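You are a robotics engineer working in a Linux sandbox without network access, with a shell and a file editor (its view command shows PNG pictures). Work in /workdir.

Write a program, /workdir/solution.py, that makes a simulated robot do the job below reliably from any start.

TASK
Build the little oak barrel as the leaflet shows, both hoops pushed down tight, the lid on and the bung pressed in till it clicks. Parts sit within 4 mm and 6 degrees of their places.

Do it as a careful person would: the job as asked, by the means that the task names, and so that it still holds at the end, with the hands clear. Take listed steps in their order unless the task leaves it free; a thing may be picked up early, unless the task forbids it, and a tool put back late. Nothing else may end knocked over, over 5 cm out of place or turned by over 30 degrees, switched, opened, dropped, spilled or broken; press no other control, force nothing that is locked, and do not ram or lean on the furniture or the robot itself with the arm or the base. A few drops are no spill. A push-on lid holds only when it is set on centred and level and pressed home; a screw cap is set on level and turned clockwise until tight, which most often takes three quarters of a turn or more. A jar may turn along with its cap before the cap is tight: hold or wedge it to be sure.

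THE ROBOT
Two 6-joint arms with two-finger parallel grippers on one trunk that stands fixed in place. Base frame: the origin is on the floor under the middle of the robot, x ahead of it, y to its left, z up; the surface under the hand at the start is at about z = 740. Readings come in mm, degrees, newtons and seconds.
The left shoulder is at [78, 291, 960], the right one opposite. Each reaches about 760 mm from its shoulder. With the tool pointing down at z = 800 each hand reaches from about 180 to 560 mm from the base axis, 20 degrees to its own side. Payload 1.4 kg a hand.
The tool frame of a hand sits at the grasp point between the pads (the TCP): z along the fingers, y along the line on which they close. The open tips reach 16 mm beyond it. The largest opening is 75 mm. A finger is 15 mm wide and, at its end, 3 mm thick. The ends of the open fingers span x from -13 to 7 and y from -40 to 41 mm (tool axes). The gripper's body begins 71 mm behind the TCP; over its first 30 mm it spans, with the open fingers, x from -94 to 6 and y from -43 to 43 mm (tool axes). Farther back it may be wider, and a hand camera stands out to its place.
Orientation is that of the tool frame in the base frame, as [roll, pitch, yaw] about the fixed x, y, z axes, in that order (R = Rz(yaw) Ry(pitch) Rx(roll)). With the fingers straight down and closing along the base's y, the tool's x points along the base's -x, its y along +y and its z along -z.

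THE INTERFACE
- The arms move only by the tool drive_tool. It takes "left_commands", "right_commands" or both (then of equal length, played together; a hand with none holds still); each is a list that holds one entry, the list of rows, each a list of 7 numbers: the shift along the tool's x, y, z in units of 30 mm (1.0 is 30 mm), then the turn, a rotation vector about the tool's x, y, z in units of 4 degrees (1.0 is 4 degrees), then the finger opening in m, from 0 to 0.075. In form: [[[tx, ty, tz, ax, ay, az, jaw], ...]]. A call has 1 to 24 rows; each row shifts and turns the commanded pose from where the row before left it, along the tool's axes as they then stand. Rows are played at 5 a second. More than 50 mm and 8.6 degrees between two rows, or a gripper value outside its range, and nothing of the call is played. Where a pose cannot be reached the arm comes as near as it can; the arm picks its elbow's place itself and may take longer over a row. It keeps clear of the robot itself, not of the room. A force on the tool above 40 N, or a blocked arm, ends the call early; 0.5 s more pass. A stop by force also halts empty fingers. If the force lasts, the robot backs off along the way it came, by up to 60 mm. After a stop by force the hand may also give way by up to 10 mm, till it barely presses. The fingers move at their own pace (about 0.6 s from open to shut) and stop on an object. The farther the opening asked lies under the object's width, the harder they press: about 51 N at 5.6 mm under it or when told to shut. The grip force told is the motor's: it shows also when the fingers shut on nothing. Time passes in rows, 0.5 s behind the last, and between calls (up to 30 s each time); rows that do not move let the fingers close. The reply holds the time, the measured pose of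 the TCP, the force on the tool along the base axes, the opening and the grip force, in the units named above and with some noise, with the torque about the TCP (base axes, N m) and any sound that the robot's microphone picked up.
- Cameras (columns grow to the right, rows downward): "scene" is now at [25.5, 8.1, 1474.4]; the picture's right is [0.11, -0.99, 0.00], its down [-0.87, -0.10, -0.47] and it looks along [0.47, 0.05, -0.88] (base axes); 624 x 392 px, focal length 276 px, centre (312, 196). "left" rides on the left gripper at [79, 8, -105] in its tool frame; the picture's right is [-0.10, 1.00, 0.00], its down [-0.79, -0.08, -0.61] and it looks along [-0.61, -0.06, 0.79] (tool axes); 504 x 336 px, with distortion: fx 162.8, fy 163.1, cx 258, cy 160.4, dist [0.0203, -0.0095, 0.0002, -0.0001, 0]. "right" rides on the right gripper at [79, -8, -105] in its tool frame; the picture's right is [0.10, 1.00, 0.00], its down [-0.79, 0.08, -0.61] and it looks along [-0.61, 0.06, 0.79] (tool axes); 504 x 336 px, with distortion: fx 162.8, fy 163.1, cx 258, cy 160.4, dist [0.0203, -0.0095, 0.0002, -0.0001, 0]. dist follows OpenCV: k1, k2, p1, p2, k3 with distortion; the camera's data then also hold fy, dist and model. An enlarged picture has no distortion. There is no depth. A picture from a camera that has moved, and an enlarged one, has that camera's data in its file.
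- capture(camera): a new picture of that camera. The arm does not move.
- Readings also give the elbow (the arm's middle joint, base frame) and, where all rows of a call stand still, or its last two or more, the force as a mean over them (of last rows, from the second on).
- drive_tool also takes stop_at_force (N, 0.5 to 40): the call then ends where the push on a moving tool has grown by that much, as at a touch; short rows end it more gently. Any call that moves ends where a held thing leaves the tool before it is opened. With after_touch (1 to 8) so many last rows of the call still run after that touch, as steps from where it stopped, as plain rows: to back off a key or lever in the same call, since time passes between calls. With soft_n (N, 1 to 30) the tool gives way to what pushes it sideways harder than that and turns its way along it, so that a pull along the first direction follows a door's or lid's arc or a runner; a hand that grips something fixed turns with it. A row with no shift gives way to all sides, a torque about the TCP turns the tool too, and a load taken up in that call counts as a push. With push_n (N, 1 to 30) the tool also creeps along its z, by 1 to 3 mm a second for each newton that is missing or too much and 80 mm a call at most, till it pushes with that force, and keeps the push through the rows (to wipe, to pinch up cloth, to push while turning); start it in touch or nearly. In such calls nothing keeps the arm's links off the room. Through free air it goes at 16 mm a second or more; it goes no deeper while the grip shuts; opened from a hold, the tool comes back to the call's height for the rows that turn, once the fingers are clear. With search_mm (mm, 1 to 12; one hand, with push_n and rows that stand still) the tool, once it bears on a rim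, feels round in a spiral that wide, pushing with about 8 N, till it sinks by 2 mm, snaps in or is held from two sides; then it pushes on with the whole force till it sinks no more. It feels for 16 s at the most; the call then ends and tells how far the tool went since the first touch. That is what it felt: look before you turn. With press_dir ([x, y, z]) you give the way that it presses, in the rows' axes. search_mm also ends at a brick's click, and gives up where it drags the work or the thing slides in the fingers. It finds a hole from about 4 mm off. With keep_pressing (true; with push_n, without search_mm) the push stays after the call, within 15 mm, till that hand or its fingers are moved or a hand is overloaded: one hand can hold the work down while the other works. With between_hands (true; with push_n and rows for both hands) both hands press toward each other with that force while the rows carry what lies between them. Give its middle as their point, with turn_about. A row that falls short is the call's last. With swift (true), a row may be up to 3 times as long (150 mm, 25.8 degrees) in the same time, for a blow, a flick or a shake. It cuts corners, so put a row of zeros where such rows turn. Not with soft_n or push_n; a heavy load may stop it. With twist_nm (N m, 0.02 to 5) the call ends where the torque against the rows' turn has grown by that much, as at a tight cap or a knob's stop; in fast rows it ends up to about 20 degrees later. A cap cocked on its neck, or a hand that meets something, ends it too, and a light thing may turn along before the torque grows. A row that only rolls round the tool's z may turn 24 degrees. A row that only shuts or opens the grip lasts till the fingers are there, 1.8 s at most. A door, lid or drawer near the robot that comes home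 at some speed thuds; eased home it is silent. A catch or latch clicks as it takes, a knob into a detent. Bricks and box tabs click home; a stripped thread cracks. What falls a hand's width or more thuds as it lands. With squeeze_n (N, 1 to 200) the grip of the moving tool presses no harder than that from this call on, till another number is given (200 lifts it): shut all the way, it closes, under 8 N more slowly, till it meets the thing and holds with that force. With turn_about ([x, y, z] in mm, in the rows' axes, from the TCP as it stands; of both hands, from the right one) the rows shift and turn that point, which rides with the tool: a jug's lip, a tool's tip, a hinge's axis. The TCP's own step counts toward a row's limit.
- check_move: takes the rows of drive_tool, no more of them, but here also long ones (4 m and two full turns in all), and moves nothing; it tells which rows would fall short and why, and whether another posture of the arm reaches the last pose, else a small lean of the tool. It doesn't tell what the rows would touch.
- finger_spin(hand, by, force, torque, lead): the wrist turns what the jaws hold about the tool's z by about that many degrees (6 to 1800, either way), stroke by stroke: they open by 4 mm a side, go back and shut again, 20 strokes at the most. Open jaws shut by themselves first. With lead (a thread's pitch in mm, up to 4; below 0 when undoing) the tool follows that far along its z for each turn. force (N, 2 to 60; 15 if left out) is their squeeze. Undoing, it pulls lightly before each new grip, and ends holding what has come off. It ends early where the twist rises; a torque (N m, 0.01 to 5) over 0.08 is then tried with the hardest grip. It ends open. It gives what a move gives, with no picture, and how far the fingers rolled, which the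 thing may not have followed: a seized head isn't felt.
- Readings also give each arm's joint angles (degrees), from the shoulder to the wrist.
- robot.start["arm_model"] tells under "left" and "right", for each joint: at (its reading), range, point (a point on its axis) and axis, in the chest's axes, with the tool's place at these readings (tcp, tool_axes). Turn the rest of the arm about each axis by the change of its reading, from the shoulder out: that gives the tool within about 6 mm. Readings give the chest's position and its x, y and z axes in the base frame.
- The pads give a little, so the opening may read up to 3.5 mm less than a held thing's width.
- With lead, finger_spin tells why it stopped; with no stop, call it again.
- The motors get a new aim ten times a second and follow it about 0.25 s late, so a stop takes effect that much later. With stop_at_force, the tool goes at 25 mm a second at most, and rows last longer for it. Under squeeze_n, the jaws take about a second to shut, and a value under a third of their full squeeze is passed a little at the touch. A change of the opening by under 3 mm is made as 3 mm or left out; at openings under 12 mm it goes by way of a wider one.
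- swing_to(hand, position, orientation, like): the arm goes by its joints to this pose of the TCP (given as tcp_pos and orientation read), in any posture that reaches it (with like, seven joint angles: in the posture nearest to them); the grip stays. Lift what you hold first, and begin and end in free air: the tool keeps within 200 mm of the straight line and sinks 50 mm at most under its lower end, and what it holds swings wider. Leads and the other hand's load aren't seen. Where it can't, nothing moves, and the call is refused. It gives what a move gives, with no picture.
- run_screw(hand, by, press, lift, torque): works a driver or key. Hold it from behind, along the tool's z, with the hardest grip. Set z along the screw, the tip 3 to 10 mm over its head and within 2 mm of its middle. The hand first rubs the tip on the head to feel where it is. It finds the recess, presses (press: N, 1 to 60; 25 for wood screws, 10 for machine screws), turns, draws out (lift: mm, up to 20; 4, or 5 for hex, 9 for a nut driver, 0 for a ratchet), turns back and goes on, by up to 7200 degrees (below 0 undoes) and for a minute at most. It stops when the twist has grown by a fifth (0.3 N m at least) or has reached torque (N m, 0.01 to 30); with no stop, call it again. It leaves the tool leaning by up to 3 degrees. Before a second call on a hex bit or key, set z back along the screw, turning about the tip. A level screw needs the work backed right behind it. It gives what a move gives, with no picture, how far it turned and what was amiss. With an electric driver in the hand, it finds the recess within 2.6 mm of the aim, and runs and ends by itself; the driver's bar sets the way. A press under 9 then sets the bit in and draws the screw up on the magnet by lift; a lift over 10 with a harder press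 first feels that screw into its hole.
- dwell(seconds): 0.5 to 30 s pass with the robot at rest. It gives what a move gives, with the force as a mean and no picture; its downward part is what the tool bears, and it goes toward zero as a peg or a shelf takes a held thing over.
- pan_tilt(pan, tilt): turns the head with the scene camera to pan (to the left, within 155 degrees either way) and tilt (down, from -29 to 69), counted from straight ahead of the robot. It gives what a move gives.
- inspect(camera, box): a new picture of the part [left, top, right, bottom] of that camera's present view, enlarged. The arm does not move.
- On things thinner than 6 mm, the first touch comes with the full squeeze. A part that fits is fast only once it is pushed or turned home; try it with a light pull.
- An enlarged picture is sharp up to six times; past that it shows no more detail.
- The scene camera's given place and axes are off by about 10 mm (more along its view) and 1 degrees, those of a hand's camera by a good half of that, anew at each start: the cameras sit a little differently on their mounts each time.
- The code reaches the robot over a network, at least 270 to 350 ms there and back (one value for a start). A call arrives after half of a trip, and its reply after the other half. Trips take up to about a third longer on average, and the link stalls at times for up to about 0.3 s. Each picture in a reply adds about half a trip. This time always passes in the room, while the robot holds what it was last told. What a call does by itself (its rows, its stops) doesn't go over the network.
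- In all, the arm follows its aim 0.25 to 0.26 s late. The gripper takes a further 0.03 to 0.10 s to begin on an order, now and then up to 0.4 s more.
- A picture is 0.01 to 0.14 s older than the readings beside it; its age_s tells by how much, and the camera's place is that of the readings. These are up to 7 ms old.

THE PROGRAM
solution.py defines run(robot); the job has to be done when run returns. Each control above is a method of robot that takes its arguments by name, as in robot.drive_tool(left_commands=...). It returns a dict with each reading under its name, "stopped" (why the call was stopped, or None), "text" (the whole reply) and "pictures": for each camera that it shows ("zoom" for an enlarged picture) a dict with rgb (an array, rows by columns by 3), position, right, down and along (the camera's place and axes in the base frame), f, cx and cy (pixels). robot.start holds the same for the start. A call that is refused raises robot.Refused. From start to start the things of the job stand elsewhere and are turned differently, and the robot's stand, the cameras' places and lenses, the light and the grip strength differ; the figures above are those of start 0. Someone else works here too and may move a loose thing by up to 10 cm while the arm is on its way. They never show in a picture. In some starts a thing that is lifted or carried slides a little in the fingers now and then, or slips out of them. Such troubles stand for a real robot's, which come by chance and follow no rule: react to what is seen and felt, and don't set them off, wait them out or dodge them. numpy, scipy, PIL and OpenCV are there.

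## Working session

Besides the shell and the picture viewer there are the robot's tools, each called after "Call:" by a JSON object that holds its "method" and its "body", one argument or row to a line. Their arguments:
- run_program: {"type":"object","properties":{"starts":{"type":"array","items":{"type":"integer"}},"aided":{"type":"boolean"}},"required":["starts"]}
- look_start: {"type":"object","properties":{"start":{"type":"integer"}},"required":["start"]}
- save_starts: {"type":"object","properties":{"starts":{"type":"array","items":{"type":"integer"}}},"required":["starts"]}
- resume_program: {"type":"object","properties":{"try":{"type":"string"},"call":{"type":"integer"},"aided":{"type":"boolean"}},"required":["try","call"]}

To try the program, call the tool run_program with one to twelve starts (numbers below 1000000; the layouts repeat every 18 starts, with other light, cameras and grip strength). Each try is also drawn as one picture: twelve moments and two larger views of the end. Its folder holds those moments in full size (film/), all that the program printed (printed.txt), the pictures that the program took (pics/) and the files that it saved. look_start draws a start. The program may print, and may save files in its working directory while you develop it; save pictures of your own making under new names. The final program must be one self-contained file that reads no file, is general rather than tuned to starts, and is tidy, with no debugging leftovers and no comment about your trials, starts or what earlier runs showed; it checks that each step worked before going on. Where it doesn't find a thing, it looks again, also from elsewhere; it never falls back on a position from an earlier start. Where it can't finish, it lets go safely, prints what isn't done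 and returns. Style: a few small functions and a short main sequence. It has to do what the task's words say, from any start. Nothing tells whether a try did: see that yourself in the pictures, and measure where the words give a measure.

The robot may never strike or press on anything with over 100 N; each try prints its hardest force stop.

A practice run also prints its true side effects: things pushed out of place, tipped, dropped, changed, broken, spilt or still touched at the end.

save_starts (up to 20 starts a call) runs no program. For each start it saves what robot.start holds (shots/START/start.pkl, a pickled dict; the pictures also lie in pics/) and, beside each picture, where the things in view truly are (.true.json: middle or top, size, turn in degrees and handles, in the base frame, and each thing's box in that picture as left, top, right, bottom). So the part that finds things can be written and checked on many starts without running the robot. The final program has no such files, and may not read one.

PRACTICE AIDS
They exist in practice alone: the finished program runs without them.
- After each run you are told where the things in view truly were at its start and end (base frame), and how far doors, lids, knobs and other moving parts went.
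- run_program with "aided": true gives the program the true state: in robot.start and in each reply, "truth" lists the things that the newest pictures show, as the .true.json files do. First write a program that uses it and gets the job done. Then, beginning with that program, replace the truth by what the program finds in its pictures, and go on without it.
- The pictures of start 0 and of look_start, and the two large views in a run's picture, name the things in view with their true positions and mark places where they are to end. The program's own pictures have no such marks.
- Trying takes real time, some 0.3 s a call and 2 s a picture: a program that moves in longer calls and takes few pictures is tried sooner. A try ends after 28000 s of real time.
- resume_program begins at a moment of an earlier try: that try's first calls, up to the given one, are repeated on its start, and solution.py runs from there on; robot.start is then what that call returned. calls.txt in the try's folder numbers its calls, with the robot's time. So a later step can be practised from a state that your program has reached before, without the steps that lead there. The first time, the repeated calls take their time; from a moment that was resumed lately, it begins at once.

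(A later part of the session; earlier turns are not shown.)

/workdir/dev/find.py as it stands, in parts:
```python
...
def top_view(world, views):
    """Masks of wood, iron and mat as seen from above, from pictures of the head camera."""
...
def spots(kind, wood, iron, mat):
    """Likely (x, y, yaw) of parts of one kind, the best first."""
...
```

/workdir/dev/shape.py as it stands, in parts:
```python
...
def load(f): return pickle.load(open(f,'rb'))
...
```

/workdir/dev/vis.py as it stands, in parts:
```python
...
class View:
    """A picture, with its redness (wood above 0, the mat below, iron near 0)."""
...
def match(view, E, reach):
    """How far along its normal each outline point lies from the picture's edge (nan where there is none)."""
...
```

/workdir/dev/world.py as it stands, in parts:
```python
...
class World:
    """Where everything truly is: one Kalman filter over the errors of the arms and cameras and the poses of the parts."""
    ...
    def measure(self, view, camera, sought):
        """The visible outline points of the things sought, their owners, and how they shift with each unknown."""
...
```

View /workdir/pics/a.png

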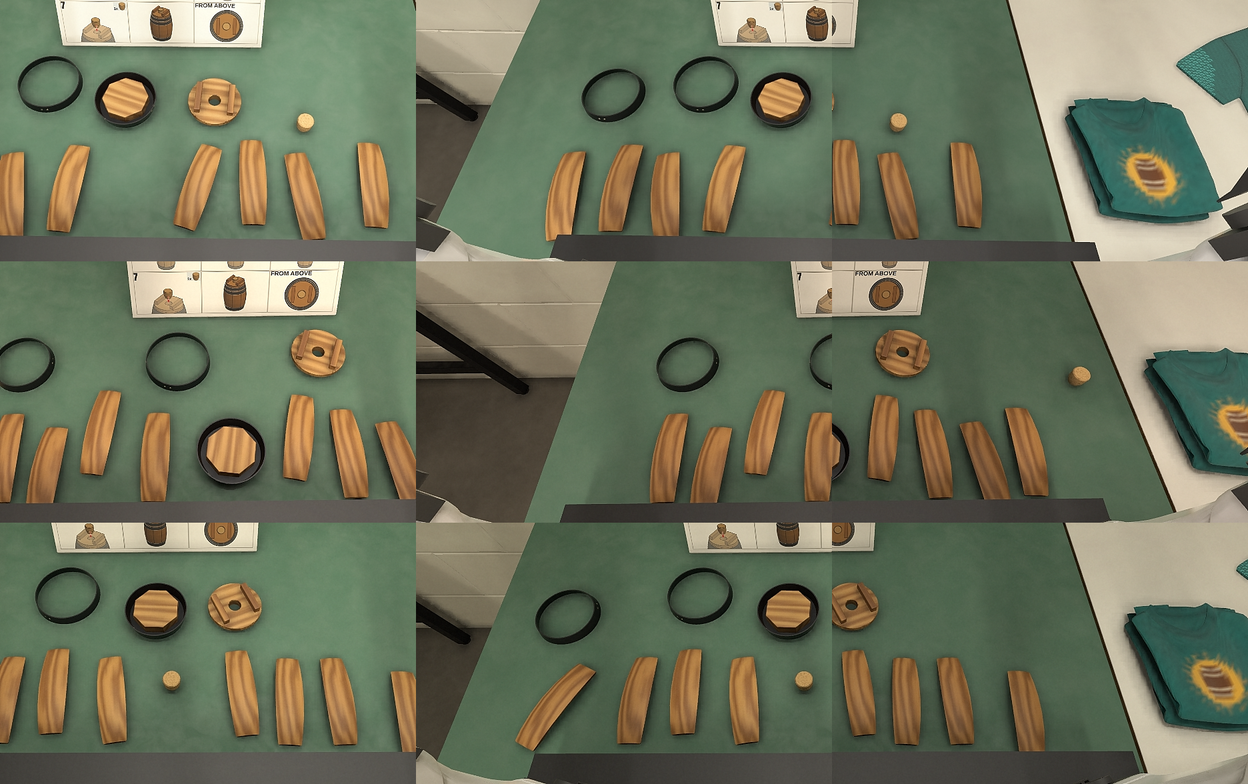

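```bash
cd /workdir; ls; ls dev runs; wc -l dev/*.py; cat dev/core.py dev/vis.py dev/parts.py
```

```text
dev
mont.py
pics
runs
shots
solution.py
start0
dev:
c1.py
c2.py
c3.py
c4.py
cal4.pkl
col.py
core.py
e1.py
e2.py
e3.py
e4.py
f1.py
f2.py
find.py
h1.py
h2.py
kin0.py
move0.py
off.py
parts.py
rig.py
s1.py
s2.py
s3.py
shape.py
t1.py
vis.py
w4.pkl
world.py

runs:
002_start1
003_start4
004_start4
005_start4
006_start4
007_start4
008_start4
009_start10
009_start15
009_start7
   33 dev/c1.py
   25 dev/c2.py
   22 dev/c3.py
   13 dev/c4.py
   14 dev/col.py
  105 dev/core.py
   32 dev/e1.py
   26 dev/e2.py
   12 dev/e3.py
   12 dev/e4.py
   14 dev/f1.py
   38 dev/f2.py
   57 dev/find.py
   22 dev/h1.py
   14 dev/h2.py
   34 dev/kin0.py
  105 dev/move0.py
    5 dev/off.py
   41 dev/parts.py
   82 dev/rig.py
   10 dev/s1.py
   18 dev/s2.py
   24 dev/s3.py
   55 dev/shape.py
    7 dev/t1.py
  117 dev/vis.py
  163 dev/world.py
 1100 total
import numpy as np
import cv2
from scipy.spatial.transform import Rotation as Rot

SIDE = {'left': 1, 'right': -1}
Q_LOW = np.array([-148, -88, 2, -88, 2, -118.])
Q_HIGH = np.array([173, 118, 175, 88, 178, 118.])
TABLE = 740.


def unit(v):
    v = np.asarray(v, float)
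    return v / np.linalg.norm(v, axis=-1, keepdims=True)


def pose(R=np.eye(3), p=(0, 0, 0)):
    T = np.eye(4)
    T[:3, :3], T[:3, 3] = R, p
    return T


def shift(x=0., y=0., z=0.):
    return pose(p=(x, y, z))


def turn(axis, degrees):
    c, s = np.cos(np.radians(degrees)), np.sin(np.radians(degrees))
    i, j = {'x': (1, 2), 'y': (2, 0), 'z': (0, 1)}[axis]
    T = np.eye(4)
    T[i, i], T[i, j], T[j, i], T[j, j] = c, -s, s, c
    return T


def inv(T):
    return pose(T[:3, :3].T, -T[:3, :3].T @ T[:3, 3])


def apply(T, points):
    return np.asarray(points, float) @ T[:3, :3].T + T[:3, 3]


def to_vec(T):
    """Shift in mm and rotation vector in degrees."""
    return np.r_[T[:3, 3], np.degrees(Rot.from_matrix(T[:3, :3]).as_rotvec())]


def from_vec(v):
    return pose(cv2.Rodrigues(np.radians(np.asarray(v[3:6], float)))[0], v[:3])


def links(hand, q):
    s = SIDE[hand]
    shoulder = shift(60, 300 * s, 960) @ turn('z', -s * q[0]) @ shift(20)
    elbow = shoulder @ turn('y', q[1]) @ shift(z=264)
    wrist = elbow @ turn('y', q[2]) @ shift(-60, 0, 245)
    palm = wrist @ turn('y', q[3]) @ shift(z=74) @ turn('x', s * (90 - q[4])) @ turn('z', -s * q[5])
    return shoulder, elbow, wrist, palm, palm @ shift(44, 0, 166.3)


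def fk(hand, q):
    return links(hand, q)[-1]


def ik(hand, T):
    s = SIDE[hand]
    w = apply(T, (-44, 0, -166.3)) - (60, 300 * s, 960)
    yaw = np.degrees(np.arctan2(w[1], w[0]))
    z = turn('z', -yaw)[:3, :3] @ T[:3, 2]
    pitch = np.arctan2(z[0], z[2]) % (2 * np.pi)
    r, h = np.hypot(w[0], w[1]) - 20 - 74 * np.sin(pitch), w[2] - 74 * np.cos(pitch)
    fore, d = np.hypot(60, 245), np.hypot(r, h)
    c = (d * d - 264 ** 2 - fore ** 2) / (2 * 264 * fore)
    if abs(c) > 1:
        return None
    bend = np.arccos(c)
    q2 = np.degrees(np.arctan2(r, h) - np.arctan2(fore * np.sin(bend), 264 + fore * np.cos(bend)))
    q3 = np.degrees(bend + np.arctan2(60, 245))
    q = np.array([-s * yaw, q2, q3, np.degrees(pitch) - q2 - q3, 90 + s * np.degrees(np.arcsin(z[1])), 0])
    x = fk(hand, q)[:3, :3].T @ T[:3, 0]
    q[5] = -s * np.degrees(np.arctan2(x[1], x[0]))
    return q


def margin(hand, T):
    q = ik(hand, T)
    if q is None:
        return -99.
    return min((q - Q_LOW).min(), (Q_HIGH - q).min(), q[2] - 25)


def cam_in_tool(hand):
    s = SIDE[hand]
    along = unit([-.609, -.0597 * s, .791])
    right = unit(np.cross(np.cross(along, [-.0976 * s, .995, 0]), along))
    return pose(np.c_[right, np.cross(along, right), along], (79, 8 * s, -105.5))


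def down(x, y, z, yaw=0., pitch=0.):
    """Fingers down with the camera behind them, heading yaw, and swung forward by pitch."""
    return shift(x, y, z) @ turn('z', yaw) @ turn('y', 180 - pitch)


def between(A, B, t):
    v = to_vec(inv(A) @ B)
    return A @ from_vec(v * t)

WOOD, IRON, HIDDEN = 1, 2, 3


class Mesh:
    """A surface lofted through rings of points, of one material."""

    def __init__(self, rings, material):
        V = np.asarray(rings, float)
        B, D = np.roll(V, -1, 1), np.roll(V, -1, 0)
        self.V, self.material = V, material
        self.quads = np.stack([V, B, np.roll(B, -1, 0), D], 2)
        self.middle = self.quads.mean(2)
        self.normal = np.cross(self.quads[:, :, 2] - V, D - B)
        self.normal *= np.sign((self.normal * (self.middle - V.mean((0, 1)))).sum())

    def outline(self, eye):
        """Ends of the edges that lie between a face turned to the eye and one turned away."""
        front = (self.normal * (eye - self.middle)).sum(2) > 0
        a, b = front != np.roll(front, 1, 0), front != np.roll(front, 1, 1)
        return front, np.r_[self.quads[a][:, [0, 1]], self.quads[b][:, [0, 3]]]


def lathe(profile, material, n=48, sides=None):
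    a = np.arange(n) * 2 * np.pi / n
    k = 1 if sides is None else 1 / np.cos((a + np.pi / sides) % (2 * np.pi / sides) - np.pi / sides)
    return Mesh([np.c_[r * k * np.cos(a), r * k * np.sin(a), np.full(n, z)] for r, z in profile], material)


def block(low, high, material):
    (x0, y0, z0), (x1, y1, z1) = low, high
    ring = np.array([(x0, y0), (x1, y0), (x1, y1), (x0, y1)], float)
    mid = np.tile(ring.mean(0), (4, 1))
    return Mesh([np.c_[r, np.full(4, z)] for r, z in ((mid, z0), (ring, z0), (ring, z1), (mid, z1))], material)


class View:
    """A picture, with its redness (wood above 0, the mat below, iron near 0)."""

    def __init__(self, pic):
        self.f, self.centre = pic['f'], np.array([pic['cx'], pic['cy']]) - .5
        self.rgb = pic['rgb']
        rgb = cv2.GaussianBlur(pic['rgb'].astype(np.float32), (0, 0), .7)
        self.size = rgb.shape[:2]
        tone = np.log((rgb[..., 0] + 10) / (rgb[..., 1] + 10))
        mat = tone[tone < -.07]
        cast = np.clip(np.median(mat) + .2, -.08, .08) if mat.size > tone.size / 30 else 0
        self.tone = (tone - cast).astype(np.float32)
        self.red = (rgb[..., 0] * np.exp(-cast) - rgb[..., 1]).astype(np.float32)
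        self.light = rgb.mean(2)

    def project(self, P):
        return self.f * P[..., :2] / np.maximum(P[..., 2:], 1) + self.centre


def sample(image, uv, border=cv2.BORDER_REPLICATE, kind=cv2.INTER_LINEAR):
    uv = uv.astype(np.float32).reshape(len(uv), -1, 2)
    return cv2.remap(image, uv[..., 0], uv[..., 1], kind, borderMode=border)


def render(view, things):
    """Label picture of [(mesh, pose in the camera's frame)]: 0 or a mesh's number from 1 on."""
    polygons, depth, label = [], [], []
    for k, (mesh, T) in enumerate(things):
        front, _ = mesh.outline(inv(T)[:3, 3])
        Q = apply(T, mesh.quads[front])
        Q = Q[Q[..., 2].min(1) > 20]
        polygons += list(np.round(view.project(Q) * 16).astype(np.int32))
        depth += list(np.linalg.norm(Q.mean(1), axis=1))
        label += [k + 1] * len(Q)
    image = np.zeros(view.size, np.uint8)
    for i in np.argsort(depth)[::-1]:
        cv2.fillConvexPoly(image, polygons[i], label[i], shift=4)
    return image


def edges(view, things, count):
    """Points on the visible outline of the first meshes: their mesh, place on it, outward normal and sign of the step in redness."""
    image = render(view, things)
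    material = np.array([0] + [m.material for m, _ in things])
    found = []
    for k, (mesh, T) in enumerate(things[:count]):
        E = mesh.outline(inv(T)[:3, 3])[1]
        length = np.linalg.norm(E[:, 1] - E[:, 0], axis=1)
        n = np.round(length / 2.5).astype(int) + (length > 0.5) * (length < 1.25)
        i = np.repeat(np.arange(len(E)), n)
        if not len(i):
            continue
        t = np.concatenate([(np.arange(m) + .5) / m for m in n if m])[:, None]
        P = E[i, 0] * (1 - t) + E[i, 1] * t
        uv, ends = view.project(apply(T, P)), view.project(apply(T, E[i]))
        normal = unit((ends[:, 1] - ends[:, 0])[:, ::-1] * [1, -1] + 1e-9)
        a, b = sample(image, uv[:, None] + normal[:, None] * [[-2.5], [2.5]], kind=cv2.INTER_NEAREST).T
        normal[b == k + 1] *= -1
        beyond = material[np.where(a == k + 1, b, a)]
        ok = ((a == k + 1) != (b == k + 1)) & (beyond != mesh.material) & (beyond != HIDDEN)
        ok &= (uv > 4).all(1) & (uv < np.array(view.size[::-1]) - 5).all(1)
        found.append(np.c_[np.full(len(P), k), P, uv, normal, np.full(len(P), mesh.material), beyond][ok])
    return np.concatenate(found) if found else np.zeros((0, 10))


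def match(view, E, reach):
    """How far along its normal each outline point lies from the picture's edge (nan where there is none)."""
    t = np.arange(-int(reach) - 3, int(reach) + 4)
    uv = E[:, None, 4:6] + E[:, None, 6:8] * t[:, None]
    across = E[:, None, 6:8][..., ::-1] * [1, -1]
    tone, red = (sum(sample(m, uv + across * s) for s in (-1.5, 0, 1.5)) / 3 for m in (view.tone, view.red))
    wood, to_wood = (E[:, 8:9] == WOOD), (E[:, 9:10] == WOOD)
    inside, outside = tone[:, :-6], tone[:, 6:]
    dull = (red[:, :-6] > .55 * red[:, 6:]) & (inside < .2) & (outside < -.08)
    fits = np.where(wood, (inside > .17) & (outside < .17), np.where(to_wood, (inside < .17) & (outside > .17), dull))
    step = (red[:, :-2] - red[:, 2:]) * np.where(to_wood, -1, 1)
    score = np.maximum(step[:, 2:-2], 0) ** .5 * fits * (step[:, 2:-2] >= np.maximum(step[:, 1:-3], step[:, 3:-1])) * (step[:, 2:-2] > 1.5)
    best = np.argmax(score * np.exp(-.7 * (t[3:-3] / reach) ** 2), 1)
    i = np.arange(len(E))
    a, b, c = (step[i, best + d] for d in (1, 2, 3))
    return np.where(score[i, best] > 0, t[best + 3] + (a - c) / (2 * np.minimum(a - 2 * b + c, -1e-6)), np.nan)

def stave_radius(z):
    return 64 - 12 * (z / 80) ** 2


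def stave_mesh():
    a = np.radians(np.linspace(-22.5, 22.5, 7))
    rings = []
    for z in np.linspace(-80, 80, 17):
        r = stave_radius(z)
        inner = (r - 10.5) * np.array([(1, np.tan(a[-1])), (1, -np.tan(a[-1]))])
        rings.append(np.c_[np.r_[r * np.c_[np.cos(a), np.sin(a)], inner] - (53, 0), np.full(9, z)])
    return Mesh([0 * rings[0] + rings[0].mean(0), *rings, 0 * rings[0] + rings[-1].mean(0)], WOOD)


SHAPES = {
    'stave': [stave_mesh()],
    'foot': [lathe([(0, 0), (54, 0), (60, 25), (58.5, 25), (53.5, 6), (0, 6)], IRON), lathe([(0, 7), (42, 7), (41.7, 25.4), (0, 25.4)], WOOD, sides=8)],
    'large hoop': [lathe([(62.2, 0), (64, 0), (61.3, 16.5), (59.5, 16.5)], IRON)],
    'small hoop': [lathe([(58.2, 0), (60, 0), (55.9, 16.3), (54.1, 16.3)], IRON)],
    'lid': [lathe([(12, 0), (39, 0), (40, 7), (52, 7), (52, 15.4), (12, 15.4)], WOOD),
            *(block((s * 32.2 - 5.3, -31.4, 15.4), (s * 32.2 + 5.3, 31.4, 29.6), WOOD) for s in (1, -1))],
    'bung': [lathe([(0, 0), (10, 0), (11.4, 2), (11.5, 11), (14.5, 11), (15.3, 28), (13.3, 30), (0, 30)], WOOD, 32)],
}



PLAY = [1, 1, 1, .25, .25, .25]


def finger(side):
    rows = ((16, -4.5, 6.4, .1, 2.5, 1.5), (13, -6.7, 7, 0, 3.1, 2.5), (1, -17.2, 7.2, 0, 5.2, 5), (-12, -28.7, 7.8, .8, 7.2, 12),
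            (-30, -44, 9.6, 1.8, 12.7, 22), (-45, -58, 11, 2.5, 18, 28))
    rings = [np.array([(a, i, z), (b, i, z), (b, t, z), (a, u, z)]) * (1, side, 1) for z, a, b, i, t, u in rows]
    return Mesh([0 * rings[0] + rings[0].mean(0), *rings, 0 * rings[0] + rings[-1].mean(0)], IRON)


FINGERS = {s: finger(s) for s in (1, -1)}
LIMBS = [(1, block((-40, -45, 0), (40, 45, 290), HIDDEN)), (2, block((-95, -40, -30), (-20, 40, 250), HIDDEN)),
         (3, block((-35, -40, -35), (75, 40, 110), HIDDEN)), (5, block((-35, -35, 0), (35, 35, 90), HIDDEN)),
         (5, block((-50, -50, 85), (48, 50, 112), HIDDEN))]
```

```bash
cd /workdir; cat dev/world.py dev/find.py dev/rig.py dev/e4.py; nproc; free -g
```

```text
JOINT_AXES = 'zyyyxz'


def joint_steps(hand, q):
    s = SIDE[hand]
    return [turn('z', -s * q[0]), shift(20) @ turn('y', q[1]), shift(z=264) @ turn('y', q[2]),
            shift(-60, 0, 245) @ turn('y', q[3]), shift(z=74) @ turn('x', s * (90 - q[4])), turn('z', -s * q[5])]


class World:
    """Where everything truly is: one Kalman filter over the errors of the arms and cameras and the poses of the parts."""

    def __init__(self):
        self.local, self.parent, self.slot, self.P = {}, {}, {}, np.zeros((0, 0))
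        self.q, self.gap, self.head = {}, {}, np.eye(4)
        self.add('scene', np.eye(4), [8, 8, 12, 1, 1, 1])
        for hand in SIDE:
            self.add(hand + ' base', np.eye(4), [8, 8, 8, 1, 1, 1])
            for i, axis in enumerate(JOINT_AXES):
                self.add(f'{hand} {i}', np.eye(4), [1, 1, 1] + [2 if a == axis else .2 for a in 'xyz'])
            self.add(hand + ' play', np.eye(4), PLAY)
            self.add(hand + ' camera', np.eye(4), [5, 5, 8, .8, .8, .8])

    def add(self, name, T, spread, axes=np.eye(3)):
        if name not in self.slot:
            self.slot[name] = slice(len(self.P), len(self.P) + 6)
            self.P = np.pad(self.P, (0, 6))
        self.local[name] = T
        self.P[self.slot[name]] = self.P[:, self.slot[name]] = 0
        self.loosen(name, spread, axes)

    def loosen(self, name, spread, axes=np.eye(3)):
        A = np.kron(np.eye(2), axes) * spread
        self.P[self.slot[name], self.slot[name]] += A @ A.T

    def put(self, name, T, spread, parent=None):
        """Sets a part at the pose T, with that spread along and about the base's axes, riding on parent."""
        self.add(name, inv(self.pose(parent)) @ T, spread, T[:3, :3].T)
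        self.parent[name] = parent

    def moved(self, hand, q, gap):
        keep = np.exp(-(np.abs(q - self.q.get(hand, q)).max() / 40) ** .7)
        name = hand + ' play'
        self.local[name] = from_vec(keep * to_vec(self.local[name]))
        self.P[self.slot[name]] *= keep
        self.P[:, self.slot[name]] *= keep
        self.loosen(name, np.sqrt(1 - keep ** 2) * np.array(PLAY))
        self.q[hand], self.gap[hand] = q, gap

    def chain(self, name, q=None):
        """The pose of a hand, camera or part, and the uncertain frames that it hangs on."""
        if name is None:
            return np.eye(4), []
        if name in SIDE:
            steps = list(zip([f'{name} {i}' for i in range(6)], joint_steps(name, self.q[name] if q is None else q)))
            steps.insert(4, (name + ' play', np.eye(4)))
            T, frames = np.eye(4), []
            for frame, step in [(name + ' base', shift(60, 300 * SIDE[name], 960))] + steps:
                T = T @ step @ self.local[frame]
                frames.append((frame, T))
            return T @ shift(44, 0, 166.3), frames
        if name == 'scene':
            T, frames = self.head, []
        elif name.endswith(' camera'):
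            T, frames = self.chain(name[:-7])
            T = T @ cam_in_tool(name[:-7])
        else:
            T, frames = self.chain(self.parent[name])
        T = T @ self.local[name]
        return T, frames + [(name, T)]

    def pose(self, name):
        return self.chain(name)[0]

    def points(self, name):
        return apply(self.pose(name), np.concatenate([m.V[:, ::3].reshape(-1, 3) for m in SHAPES[kind_of(name)]]))

    def reading_for(self, hand, T):
        """The pose that the hand must read to be truly at T."""
        R = T
        for _ in range(3):
            q = ik(hand, R)
            if q is None:
                break
            R = R @ inv(self.chain(hand, q)[0]) @ T
        return R

    def things(self, sought):
        """All meshes with their poses and the frames they hang on, those sought first."""
        out = []
        for name in list(sought) + [n for n in [*self.parent, *SIDE] if n not in sought]:
            T, frames = self.chain(name)
            if name in SIDE:
                out += [(name, mesh, T @ shift(y=s * self.gap[name] / 2), frames) for s, mesh in FINGERS.items()]
            else:
                out += [(name, mesh, T, frames) for mesh in SHAPES[kind_of(name)]]
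        for hand in SIDE:
            frames = dict(self.chain(hand)[1])
            out += [(None, mesh, frames[f'{hand} {i}'], []) for i, mesh in LIMBS]
        return out

    def measure(self, view, camera, sought):
        """The visible outline points of the things sought, their owners, and how they shift with each unknown."""
        C, own = self.chain(camera)
        things = self.things(sought)
        E = edges(view, [(m, inv(C) @ T) for _, m, T, _ in things], sum(t[0] in sought for t in things))
        J = np.zeros((len(E), len(self.P)))
        for k, (_, _, T, frames) in enumerate(things):
            on = E[:, 0] == k
            if not on.any():
                continue
            P = apply(T, E[on, 1:4])
            c, n = apply(inv(C), P), E[on, 6:8]
            g = np.c_[n, -(n * c[:, :2]).sum(1) / c[:, 2]] * view.f / c[:, 2:] @ C[:3, :3].T
            for sign, group in ((1, frames), (-1, own)):
                for name, F in group:
                    a = g @ F[:3, :3]
                    J[on, self.slot[name]] += sign * np.c_[a, np.radians(np.cross(apply(inv(F), P), a))]
        return E, np.array([things[int(k)][0] for k in E[:, 0]]), J

    def fit(self, view, camera, sought):
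        """Lays the outlines on the picture. Returns the new frames and covariance, and the share of each outline found."""
        before, x, reach, P = dict(self.local), np.zeros(len(self.P)), None, self.P
        for last in range(14):
            E, owner, J = self.measure(view, camera, sought)
            if len(E) < 10:
                break
            if reach is None:
                reach = np.clip(2.5 * np.percentile(np.sqrt((J @ self.P * J).sum(1)), 80), 6, 70)
            d = match(view, E, reach)
            ok = np.isfinite(d)
            used = np.abs(J).max(0) > 1e-9
            A, d, step = J[ok][:, used], d[ok], np.zeros(len(x))
            for scale in np.geomspace(reach, max(reach / 6, .5), 6):
                w = (1 + ((d - A @ step[used]) / scale) ** 2) ** -2 / max(reach / 2, 1.5) ** 2
                H = A.T @ (A * w[:, None])
                gain = self.P[:, used] @ np.linalg.inv(np.eye(len(H)) + H @ self.P[np.ix_(used, used)])
                step = gain @ (A.T @ (w * (d + A @ x[used]))) - x
            x, P = x + step, self.P - gain @ H @ self.P[used]
            self.local = {n: T @ from_vec(x[self.slot[n]]) for n, T in before.items()}
            if reach <= 3:
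                break
            reach = max(reach * .65, 3)
        E, owner, _ = self.measure(view, camera, sought)
        good = np.abs(match(view, E, 3)) < 1.2 if len(E) else np.zeros(0)
        share = {n: good[owner == n].mean() if (owner == n).sum() >= 12 else None for n in sought}
        self.debug = E
        after, self.local = self.local, before
        return after, (P + P.T) / 2, share

    def see(self, view, camera, sought, least=.5):
        """Updates the filter from a picture, leaving out the things that aren't where they were thought. Returns the shares found."""
        sought, shares = list(sought), {}
        while sought:
            local, P, share = self.fit(view, camera, sought)
            shares.update(share)
            poor = [n for n in sought if share[n] is not None and share[n] < least]
            if not poor:
                self.local, self.P = local, P
                break
            sought = [n for n in sought if n not in poor]
        return shares

GRID, CORNER = 2., np.array([130., -700.])


def kind_of(name):
    return name.rstrip(' 0123456789')


def resting(kind, x, y, yaw):
    T = shift(x, y, TABLE) @ turn('z', yaw)
    return T @ shift(z=11.4) @ turn('y', -90) if kind == 'stave' else T


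def top_view(world, views):
    """Masks of wood, iron and mat as seen from above, from pictures of the head camera."""
    x, y = np.meshgrid(CORNER[0] + GRID * np.arange(330), CORNER[1] + GRID * np.arange(700), indexing='ij')
    c = apply(inv(world.pose('scene')), np.stack([x, y, 0 * x + TABLE + 14], -1))
    tone, light = np.zeros((2, *x.shape), np.float32)
    for view in views:
        uv = view.project(c)
        inside = ((uv > 0) & (uv < np.array(view.size[::-1]) - 1)).all(-1)
        mat_light = np.median(view.light[view.tone < -.1]) if (view.tone < -.1).any() else 100
        tone[inside], light[inside] = sample(view.tone, uv)[inside], sample(view.light, uv)[inside] / mat_light
    wood, iron = (tone > .17) & (light > .3), (light > 0) & (light < .55) & (tone < .17)
    return [m.astype(np.float32) for m in (wood, iron, (tone < -.08) & ~iron)]


def spots(kind, wood, iron, mat):
    """Likely (x, y, yaw) of parts of one kind, the best first."""
    u, v = np.mgrid[-50:51, -50:51] * GRID
    r = np.hypot(u, v)

    def mean(mask, where):
        return cv2.filter2D(mask, -1, (where / where.sum()).astype(np.float32), borderType=cv2.BORDER_CONSTANT)

    yaws = [0]
    if kind == 'stave':
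        yaws, scores = range(-90, 90, 6), []
        for a in np.radians(yaws):
            along, across = np.abs(u * np.cos(a) + v * np.sin(a)), np.abs(v * np.cos(a) - u * np.sin(a))
            body = np.maximum(along - 80, across - .383 * stave_radius(np.minimum(along, 80)))
            scores.append(mean(wood, body < -1) * mean(1 - wood, (body > 1) & (body < 8)))
    elif kind == 'foot':
        scores = [mean(wood, r < 38) * mean(1 - wood - mat, (r > 48) & (r < 57))]
    elif kind == 'lid':
        scores = [mean(wood, (r > 16) & (r < 50)) * mean(1 - wood, (r > 56) & (r < 64))]
    elif kind == 'bung':
        scores = [mean(wood, r < 13) * mean(mat, (r > 24) & (r < 32))]
    else:
        scores = [np.minimum(1.3 * mean(iron, (r > 55) & (r < 64)), 1) * mean(mat, r < 44) * (.5 + .5 * mean(mat, (r > 72) & (r < 80)))]
    score, best = np.max(scores, 0), np.argmax(scores, 0)
    out = []
    while score.max() > .35 and len(out) < 14:
        i, j = np.unravel_index(score.argmax(), score.shape)
        out.append((*(CORNER + GRID * np.array([i, j])), yaws[best[i, j]]))
        cv2.circle(score, (int(j), int(i)), 18, 0, -1)
    return out

class Trouble(Exception):
    """A step that didn't work."""


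class Rig:
    """The robot, moved and read in true coordinates."""

    def __init__(self, robot):
        self.robot, self.world, self.jaw = robot, World(), {h: 75. for h in SIDE}
        self.lens = {c: dict(p, size=np.array(p['rgb'].shape[1::-1])) for c, p in robot.start['pictures'].items()}
        self.note(robot.start)

    def note(self, reply):
        self.reply = reply
        self.read = {h: pose(Rot.from_euler('xyz', reply[h + '_orientation'], degrees=True).as_matrix(), reply[h + '_tcp_pos']) for h in SIDE}
        for h in SIDE:
            q = ik(h, self.read[h])
            told = np.delete(reply[h + '_joint angles'], 2)
            self.world.moved(h, q if q is not None and np.abs(q - told).max() < 1 else told, reply[h + '_finger_gap'])
        return reply

    def play(self, paths, settle=1, **options):
        """Takes the hands through lists of read poses, one for each row."""
        n = max(map(len, paths.values())) + settle
        rows = {}
        for h, path in paths.items():
            path = [self.read[h], *path]
            path += path[-1:] * (n + 1 - len(path))
            rows[h] = [[*map(float, to_vec(inv(a) @ b) / [30, 30, 30, 4, 4, 4]), self.jaw[h] / 1000] for a, b in zip(path, path[1:])]
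        for i in range(0, n, 24):
            reply = self.note(self.robot.drive_tool(**{h + '_commands': [r[i:i + 24]] for h, r in rows.items()}, **options))
            if reply['stopped']:
                break
        return reply

    def path(self, hand, goals, straight=False, mm=40., deg=7.5):
        """Read poses that lead through true poses, by the joints or in straight lines."""
        A, out = self.read[hand], []
        for goal in goals:
            B = self.world.reading_for(hand, goal)
            qa, qb = ik(hand, A), ik(hand, B)
            if qb is None:
                raise Trouble(f'the {hand} hand cannot reach {goal[:3, 3].round()}')
            at = (lambda t: between(A, B, t)) if straight or qa is None else (lambda t: fk(hand, qa + (qb - qa) * t))
            fine = [at(t) for t in np.linspace(0, 1, 9)]
            steps = np.array([to_vec(inv(a) @ b) for a, b in zip(fine, fine[1:])])
            n = int(8 * max(np.linalg.norm(steps[:, :3], axis=1).max() / mm, np.linalg.norm(steps[:, 3:], axis=1).max() / deg)) + 1
            out += [at((i + 1) / n) for i in range(n)]
            A = B
        return out

    def swing(self, **goals):
        return self.play({h: self.path(h, g if isinstance(g, list) else [g]) for h, g in goals.items()})

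    def slide(self, hand, *goals, mm=15., deg=4., **options):
        return self.play({hand: self.path(hand, goals, True, mm, deg)}, **options)

    def grip(self, hand, jaw, **options):
        self.jaw[hand] = jaw
        return self.play({hand: []}, settle=3, **options)[hand + '_finger_gap']

    def picture(self, camera, points=None, border=10):
        """An enlarged picture of the part of a camera's view that holds the points."""
        lens = self.lens[camera.split()[0]]
        low, high = np.zeros(2), lens['size']
        if points is not None:
            c = apply(inv(self.world.pose(camera)), points)
            uv = lens['f'] * c[:, :2] / np.maximum(c[:, 2:], 1) + (lens['cx'], lens['cy'])
            low, high = np.clip(uv.min(0) - border, 0, lens['size']), np.clip(uv.max(0) + border, 0, lens['size'])
        half = lens['size'] / 2 * np.clip(((high - low) / lens['size']).max(), 1 / 6, .98)
        middle = np.clip((low + high) / 2, half, lens['size'] - half)
        pic = self.robot.inspect(camera=camera.split()[0], box=[*map(float, middle - half), *map(float, middle + half)])['pictures']['zoom']
        if camera == 'scene':
            self.world.head = pose(np.c_[pic['right'], pic['down'], pic['along']], pic['position'])
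        return View(pic)

    def look(self, camera, *names, border=10):
        """Looks at some parts, and at whatever else is in the picture. Returns whether those parts were where expected."""
        view = self.picture(camera, np.concatenate([self.world.points(n) for n in names]), border)
        shares = self.world.see(view, camera, self.world.parent)
        return all((shares[n] or 0) >= .5 for n in names)

def run(robot):
    import pickle
    rig = Rig(robot)
    w = rig.world
    rig.swing(**{h: [shift(z=max(0, 940 - w.pose(h)[2, 3])) @ w.pose(h), down(150, 560 * s, 990, 70 * s, 10)] for h, s in SIDE.items()})
    rig.note(robot.pan_tilt(pan=0, tilt=62))
    pics = []
    p = robot.capture(camera='scene')['pictures']['scene']
    w.head = pose(np.c_[p['right'], p['down'], p['along']], p['position'])
    views = [rig.picture('scene', [(x, y + d, 750) for x in (160, 720) for d in (-200, 200)], 0) for y in (-430, 430, 0)]
    pickle.dump((w.__dict__, [v.__dict__ for v in views]), open('survey.pkl', 'wb'))
2
               total        used        free      shared  buff/cache   available
Mem:               3           0           3           0           0           3
Swap:              0           0           0
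```

View /workdir/start0/pics/000_scene.png

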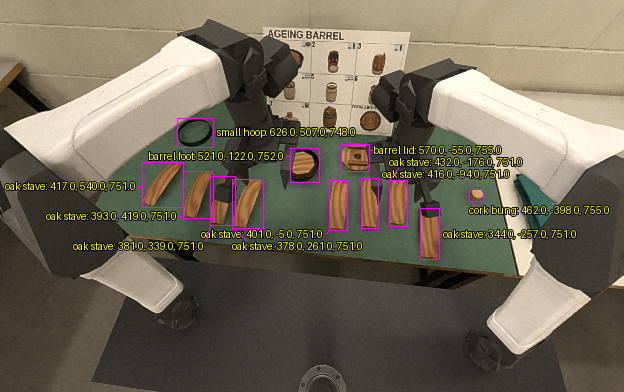

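```bash
cd /workdir; ls runs/009_start7 runs/009_start7/pics; cat shots/7/pics/*scene*.true.json | head -c 2500; ls pics
```

```text
runs/009_start7:
calls.txt
film
film.png
pics
printed.txt
solution.py
survey.pkl

runs/009_start7/pics:
000_left.json
000_left.png
000_right.json
000_right.png
000_scene.json
000_scene.png
004_scene.json
004_scene.png
005_zoom.json
005_zoom.png
006_zoom.json
006_zoom.png
007_zoom.json
007_zoom.png
{"time_s": 0.0, "things": [{"name": "barrel foot", "centre": [460.0, 101.0, 752.0], "size": [120.0, 120.0, 25.0], "yaw": 88.0, "tilt": 0, "foot_top_z": [740.0, 765.0], "box": [278, 127, 323, 169]}, {"name": "oak stave", "centre": [297.0, -58.0, 751.0], "size": [22.0, 49.0, 160.0], "yaw": -147.0, "tilt": 90, "foot_top_z": [740.0, 762.0], "box": [347, 184, 367, 248]}, {"name": "oak stave", "centre": [281.0, -140.0, 751.0], "size": [22.0, 49.0, 160.0], "yaw": -155.0, "tilt": 90, "foot_top_z": [740.0, 762.0], "box": [379, 194, 403, 260]}, {"name": "oak stave", "centre": [282.0, -227.0, 751.0], "size": [22.0, 49.0, 160.0], "yaw": -172.0, "tilt": 90, "foot_top_z": [740.0, 762.0], "box": [418, 198, 440, 265]}, {"name": "oak stave", "centre": [255.0, -346.0, 751.0], "size": [22.0, 49.0, 160.0], "yaw": 151.0, "tilt": 90, "foot_top_z": [740.0, 762.0], "box": [471, 215, 493, 277]}, {"name": "oak stave", "centre": [286.0, 171.0, 751.0], "size": [22.0, 49.0, 160.0], "yaw": -144.0, "tilt": 90, "foot_top_z": [740.0, 762.0], "box": [251, 177, 272, 240]}, {"name": "oak stave", "centre": [302.0, 275.0, 751.0], "size": [22.0, 49.0, 160.0], "yaw": -144.0, "tilt": 90, "foot_top_z": [740.0, 762.0], "box": [208, 167, 235, 228]}, {"name": "oak stave", "centre": [286.0, 358.0, 751.0], "size": [22.0, 49.0, 160.0], "yaw": 121.0, "tilt": 90, "foot_top_z": [740.0, 762.0], "box":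 [170, 213, 190, 230]}, {"name": "oak stave", "centre": [274.0, 498.0, 751.0], "size": [22.0, 49.0, 160.0], "yaw": 138.0, "tilt": 90, "foot_top_z": [740.0, 762.0], "box": [101, 172, 160, 224]}, {"name": "large hoop", "centre": [503.0, 280.0, 748.0], "size": [128.0, 128.0, 17.0], "yaw": 150.0, "tilt": 0, "foot_top_z": [740.0, 757.0], "box": [215, 108, 262, 150]}, {"name": "small hoop", "centre": [456.0, 530.0, 748.0], "size": [120.0, 120.0, 16.0], "yaw": -68.0, "tilt": 0, "foot_top_z": [740.0, 756.0], "box": [125, 114, 168, 134]}, {"name": "barrel lid", "centre": [473.0, -51.0, 755.0], "size": [104.0, 104.0, 30.0], "yaw": 114.0, "tilt": 0, "foot_top_z": [740.0, 770.0], "box": [343, 161, 364, 170]}, {"name": "cork bung", "centre": [313.0, 66.0, 755.0], "size": [31.0, 30.0, 30.0], "yaw": 28.0, "tilt": 0, "foot_top_z": [740.0, 770.0], "box": [300, 193, 313, 207]}]}a.png
a1.png
a2.png
a3.png
a4.png
b.png
m0.png
m1.png
```

```bash
cd /workdir/dev; cat > lib.py <<'E'
import pickle, json, glob, time
for f in 'core vis parts world find'.split():
    exec(open(f'/workdir/dev/{f}.py').read())
def load_survey(p):
    wd, vs = pickle.load(open(p,'rb'))
    w = World(); w.__dict__.update(wd)
    views=[]
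    for d in vs:
        views.append(View(dict(rgb=d['rgb'], f=d['f'], cx=d['centre'][0]+.5, cy=d['centre'][1]+.5)))
    return w, views
def truth(n):
    out={}
    for f in glob.glob(f'/workdir/shots/{n}/pics/*.true.json'):
        for t in json.load(open(f))['things']:
            out[(t['name'],)+tuple(t['centre'])]=t
    return list(out.values())
def overlay(w, view, camera, names, scale=1):
    E,owner,_=w.measure(view,camera,names)
    im=cv2.resize(view.rgb,None,fx=scale,fy=scale,interpolation=cv2.INTER_CUBIC)
    if len(E):
        d=match(view,E,3)
        for (u,v),k in zip(E[:,4:6],d):
            cv2.circle(im,(int((u+.5)*scale),int((v+.5)*scale)),0 if scale==1 else 1,(0,255,255) if abs(k)<1.2 else (255,0,0),-1)
    return im
def save(p, im): cv2.imwrite(p, np.ascontiguousarray(im[...,::-1]))
E
cat > t2.py <<'E'
exec(open('lib.py').read())
ims=[]
for n in (7,10,15):
    w,views=load_survey(f'../runs/009_start{n}/survey.pkl')
    t=time.time()
    m=top_view(w,views)
    print(n,[(t_['name'][:7],*map(int,t_['centre'][:2])) for t_ in truth(n)])
    for k in ('stave','foot','lid','bung','large hoop'):
        print(k,[tuple(map(int,s)) for s in spots(k,*m)])
    print(time.time()-t)
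    ims.append((np.stack([m[0],m[2]*.6,m[1]],-1)*255).astype(np.uint8)[::-1,::-1])
save('../pics/a.png',np.vstack(ims))
E
python3 t2.py
```

```text
7 [('barrel ', 460, 101), ('oak sta', 297, -58), ('oak sta', 281, -140), ('oak sta', 282, -227), ('oak sta', 255, -346), ('oak sta', 286, 171), ('oak sta', 302, 275), ('oak sta', 286, 358), ('oak sta', 274, 498), ('large h', 503, 280), ('small h', 456, 530), ('barrel ', 473, -51), ('cork bu', 313, 66)]
stave [(318, -60, 6), (304, -230, 0), (320, 274, 6), (304, 358, 0), (302, -142, -6), (306, 170, 6), (294, 498, -24), (282, -350, -6), (340, 360, 0), (354, -56, 6), (356, 276, 0), (268, -232, 0), (282, -64, 6), (338, -144, 0)]
foot [(490, 102, 0), (690, -30, 0), (690, 102, 0)]
lid [(498, -54, 0), (488, 102, 0), (318, 486, 0), (268, 506, 0), (264, -346, 0), (334, 364, 0), (302, -350, 0), (330, -232, 0), (344, -58, 0), (294, 272, 0), (348, 272, 0), (332, 172, 0), (278, 164, 0), (278, 360, 0)]
bung [(336, 64, 0), (372, 178, 0), (370, -146, 0), (390, 278, 0), (386, -52, 0), (240, 158, 0), (252, -66, 0), (254, 268, 0), (370, -226, 0), (344, -350, 0), (372, 356, 0), (232, 524, 0), (240, -230, 0), (354, 466, 0)]
large hoop [(524, 280, 0), (476, 528, 0)]
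0.6970875263214111
10 [('barrel ', 453, 155), ('oak sta', 283, 11), ('oak sta', 293, -87), ('oak sta', 268, -178), ('oak sta', 291, -304), ('oak sta', 277, 241), ('oak sta', 261, 339), ('oak sta', 275, 423), ('oak sta', 259, 515), ('large h', 493, 312), ('small h', 464, 490), ('barrel ', 455, -18), ('cork bu', 407, -190), ('barrel ', 688, 94)]
stave [(286, 18, -18), (296, -78, 0), (286, 242, -6), (272, -166, 6), (292, -288, -6), (270, 340, 12), (286, 424, 0), (272, 516, 6), (334, -78, 0), (258, -78, 0), (250, 248, -6), (322, 240, -6), (306, 348, 12), (236, -170, 6)]
foot [(462, 158, 0), (642, -44, 0), (652, 98, 0)]
lid [(456, -12, 0), (462, 158, 0), (300, -616, 0), (296, 516, 0), (248, 512, 0), (308, 240, 0), (250, 334, 0), (296, 338, 0), (260, 244, 0), (310, 10, 0), (314, -288, 0), (264, 24, 0), (294, -166, 0), (258, 426, 0)]
bung [(226, -280, 0), (232, -76, 0), (334, -158, 0), (356, -292, 0), (362, -78, 0), (336, 350, 0), (350, -4, 0), (228, 36, 0), (350, 234, 0), (338, 520, 0), (352, 420, 0), (226, 246, 0), (278, -608, 0), (316, -590, 0)]
large hoop [(496, 310, 0), (476, 482, 0)]
0.6794412136077881
15 [('barrel ', 273, -37), ('oak sta', 304, -159), ('oak sta', 273, -242), ('oak sta', 248, -328), ('oak sta', 275, -406), ('oak sta', 270, 93), ('oak sta', 317, 193), ('oak sta', 244, 277), ('oak sta', 271, 354), ('large h', 462, 59), ('small h', 459, 360), ('barrel ', 474, -214), ('cork bu', 414, -536), ('barrel ', 666, -55)]
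stave [(270, 90, 0), (318, 190, -6), (308, -160, -12), (278, -244, 0), (282, -408, 0), (270, 350, 0), (262, -330, 6), (248, 274, -6), (306, 92, 0), (354, 188, -6), (234, 92, 0), (282, 194, -6), (242, -246, 0), (272, -154, -12)]
foot [(280, -40, 0), (624, -200, 0), (630, -58, 0)]
lid [(482, -214, 0), (278, -40, 0), (308, -412, 0), (282, -154, 0), (342, 188, 0), (246, 92, 0), (296, 90, 0), (250, -244, 0), (336, -156, 0), (298, 358, 0), (290, 186, 0), (250, -420, 0), (238, 362, 0), (238, 262, 0)]
bung [(426, -542, 0), (384, 182, 0), (242, -148, 0), (252, 196, 0), (310, 268, 0), (336, 350, 0), (338, 90, 0), (374, -172, 0), (344, -242, 0), (320, -320, 0), (348, -406, 0), (500, -252, 0), (520, -200, 0), (438, -224, 0)]
large hoop [(462, 58, 0), (458, 350, 0)]
0.6700308322906494
```

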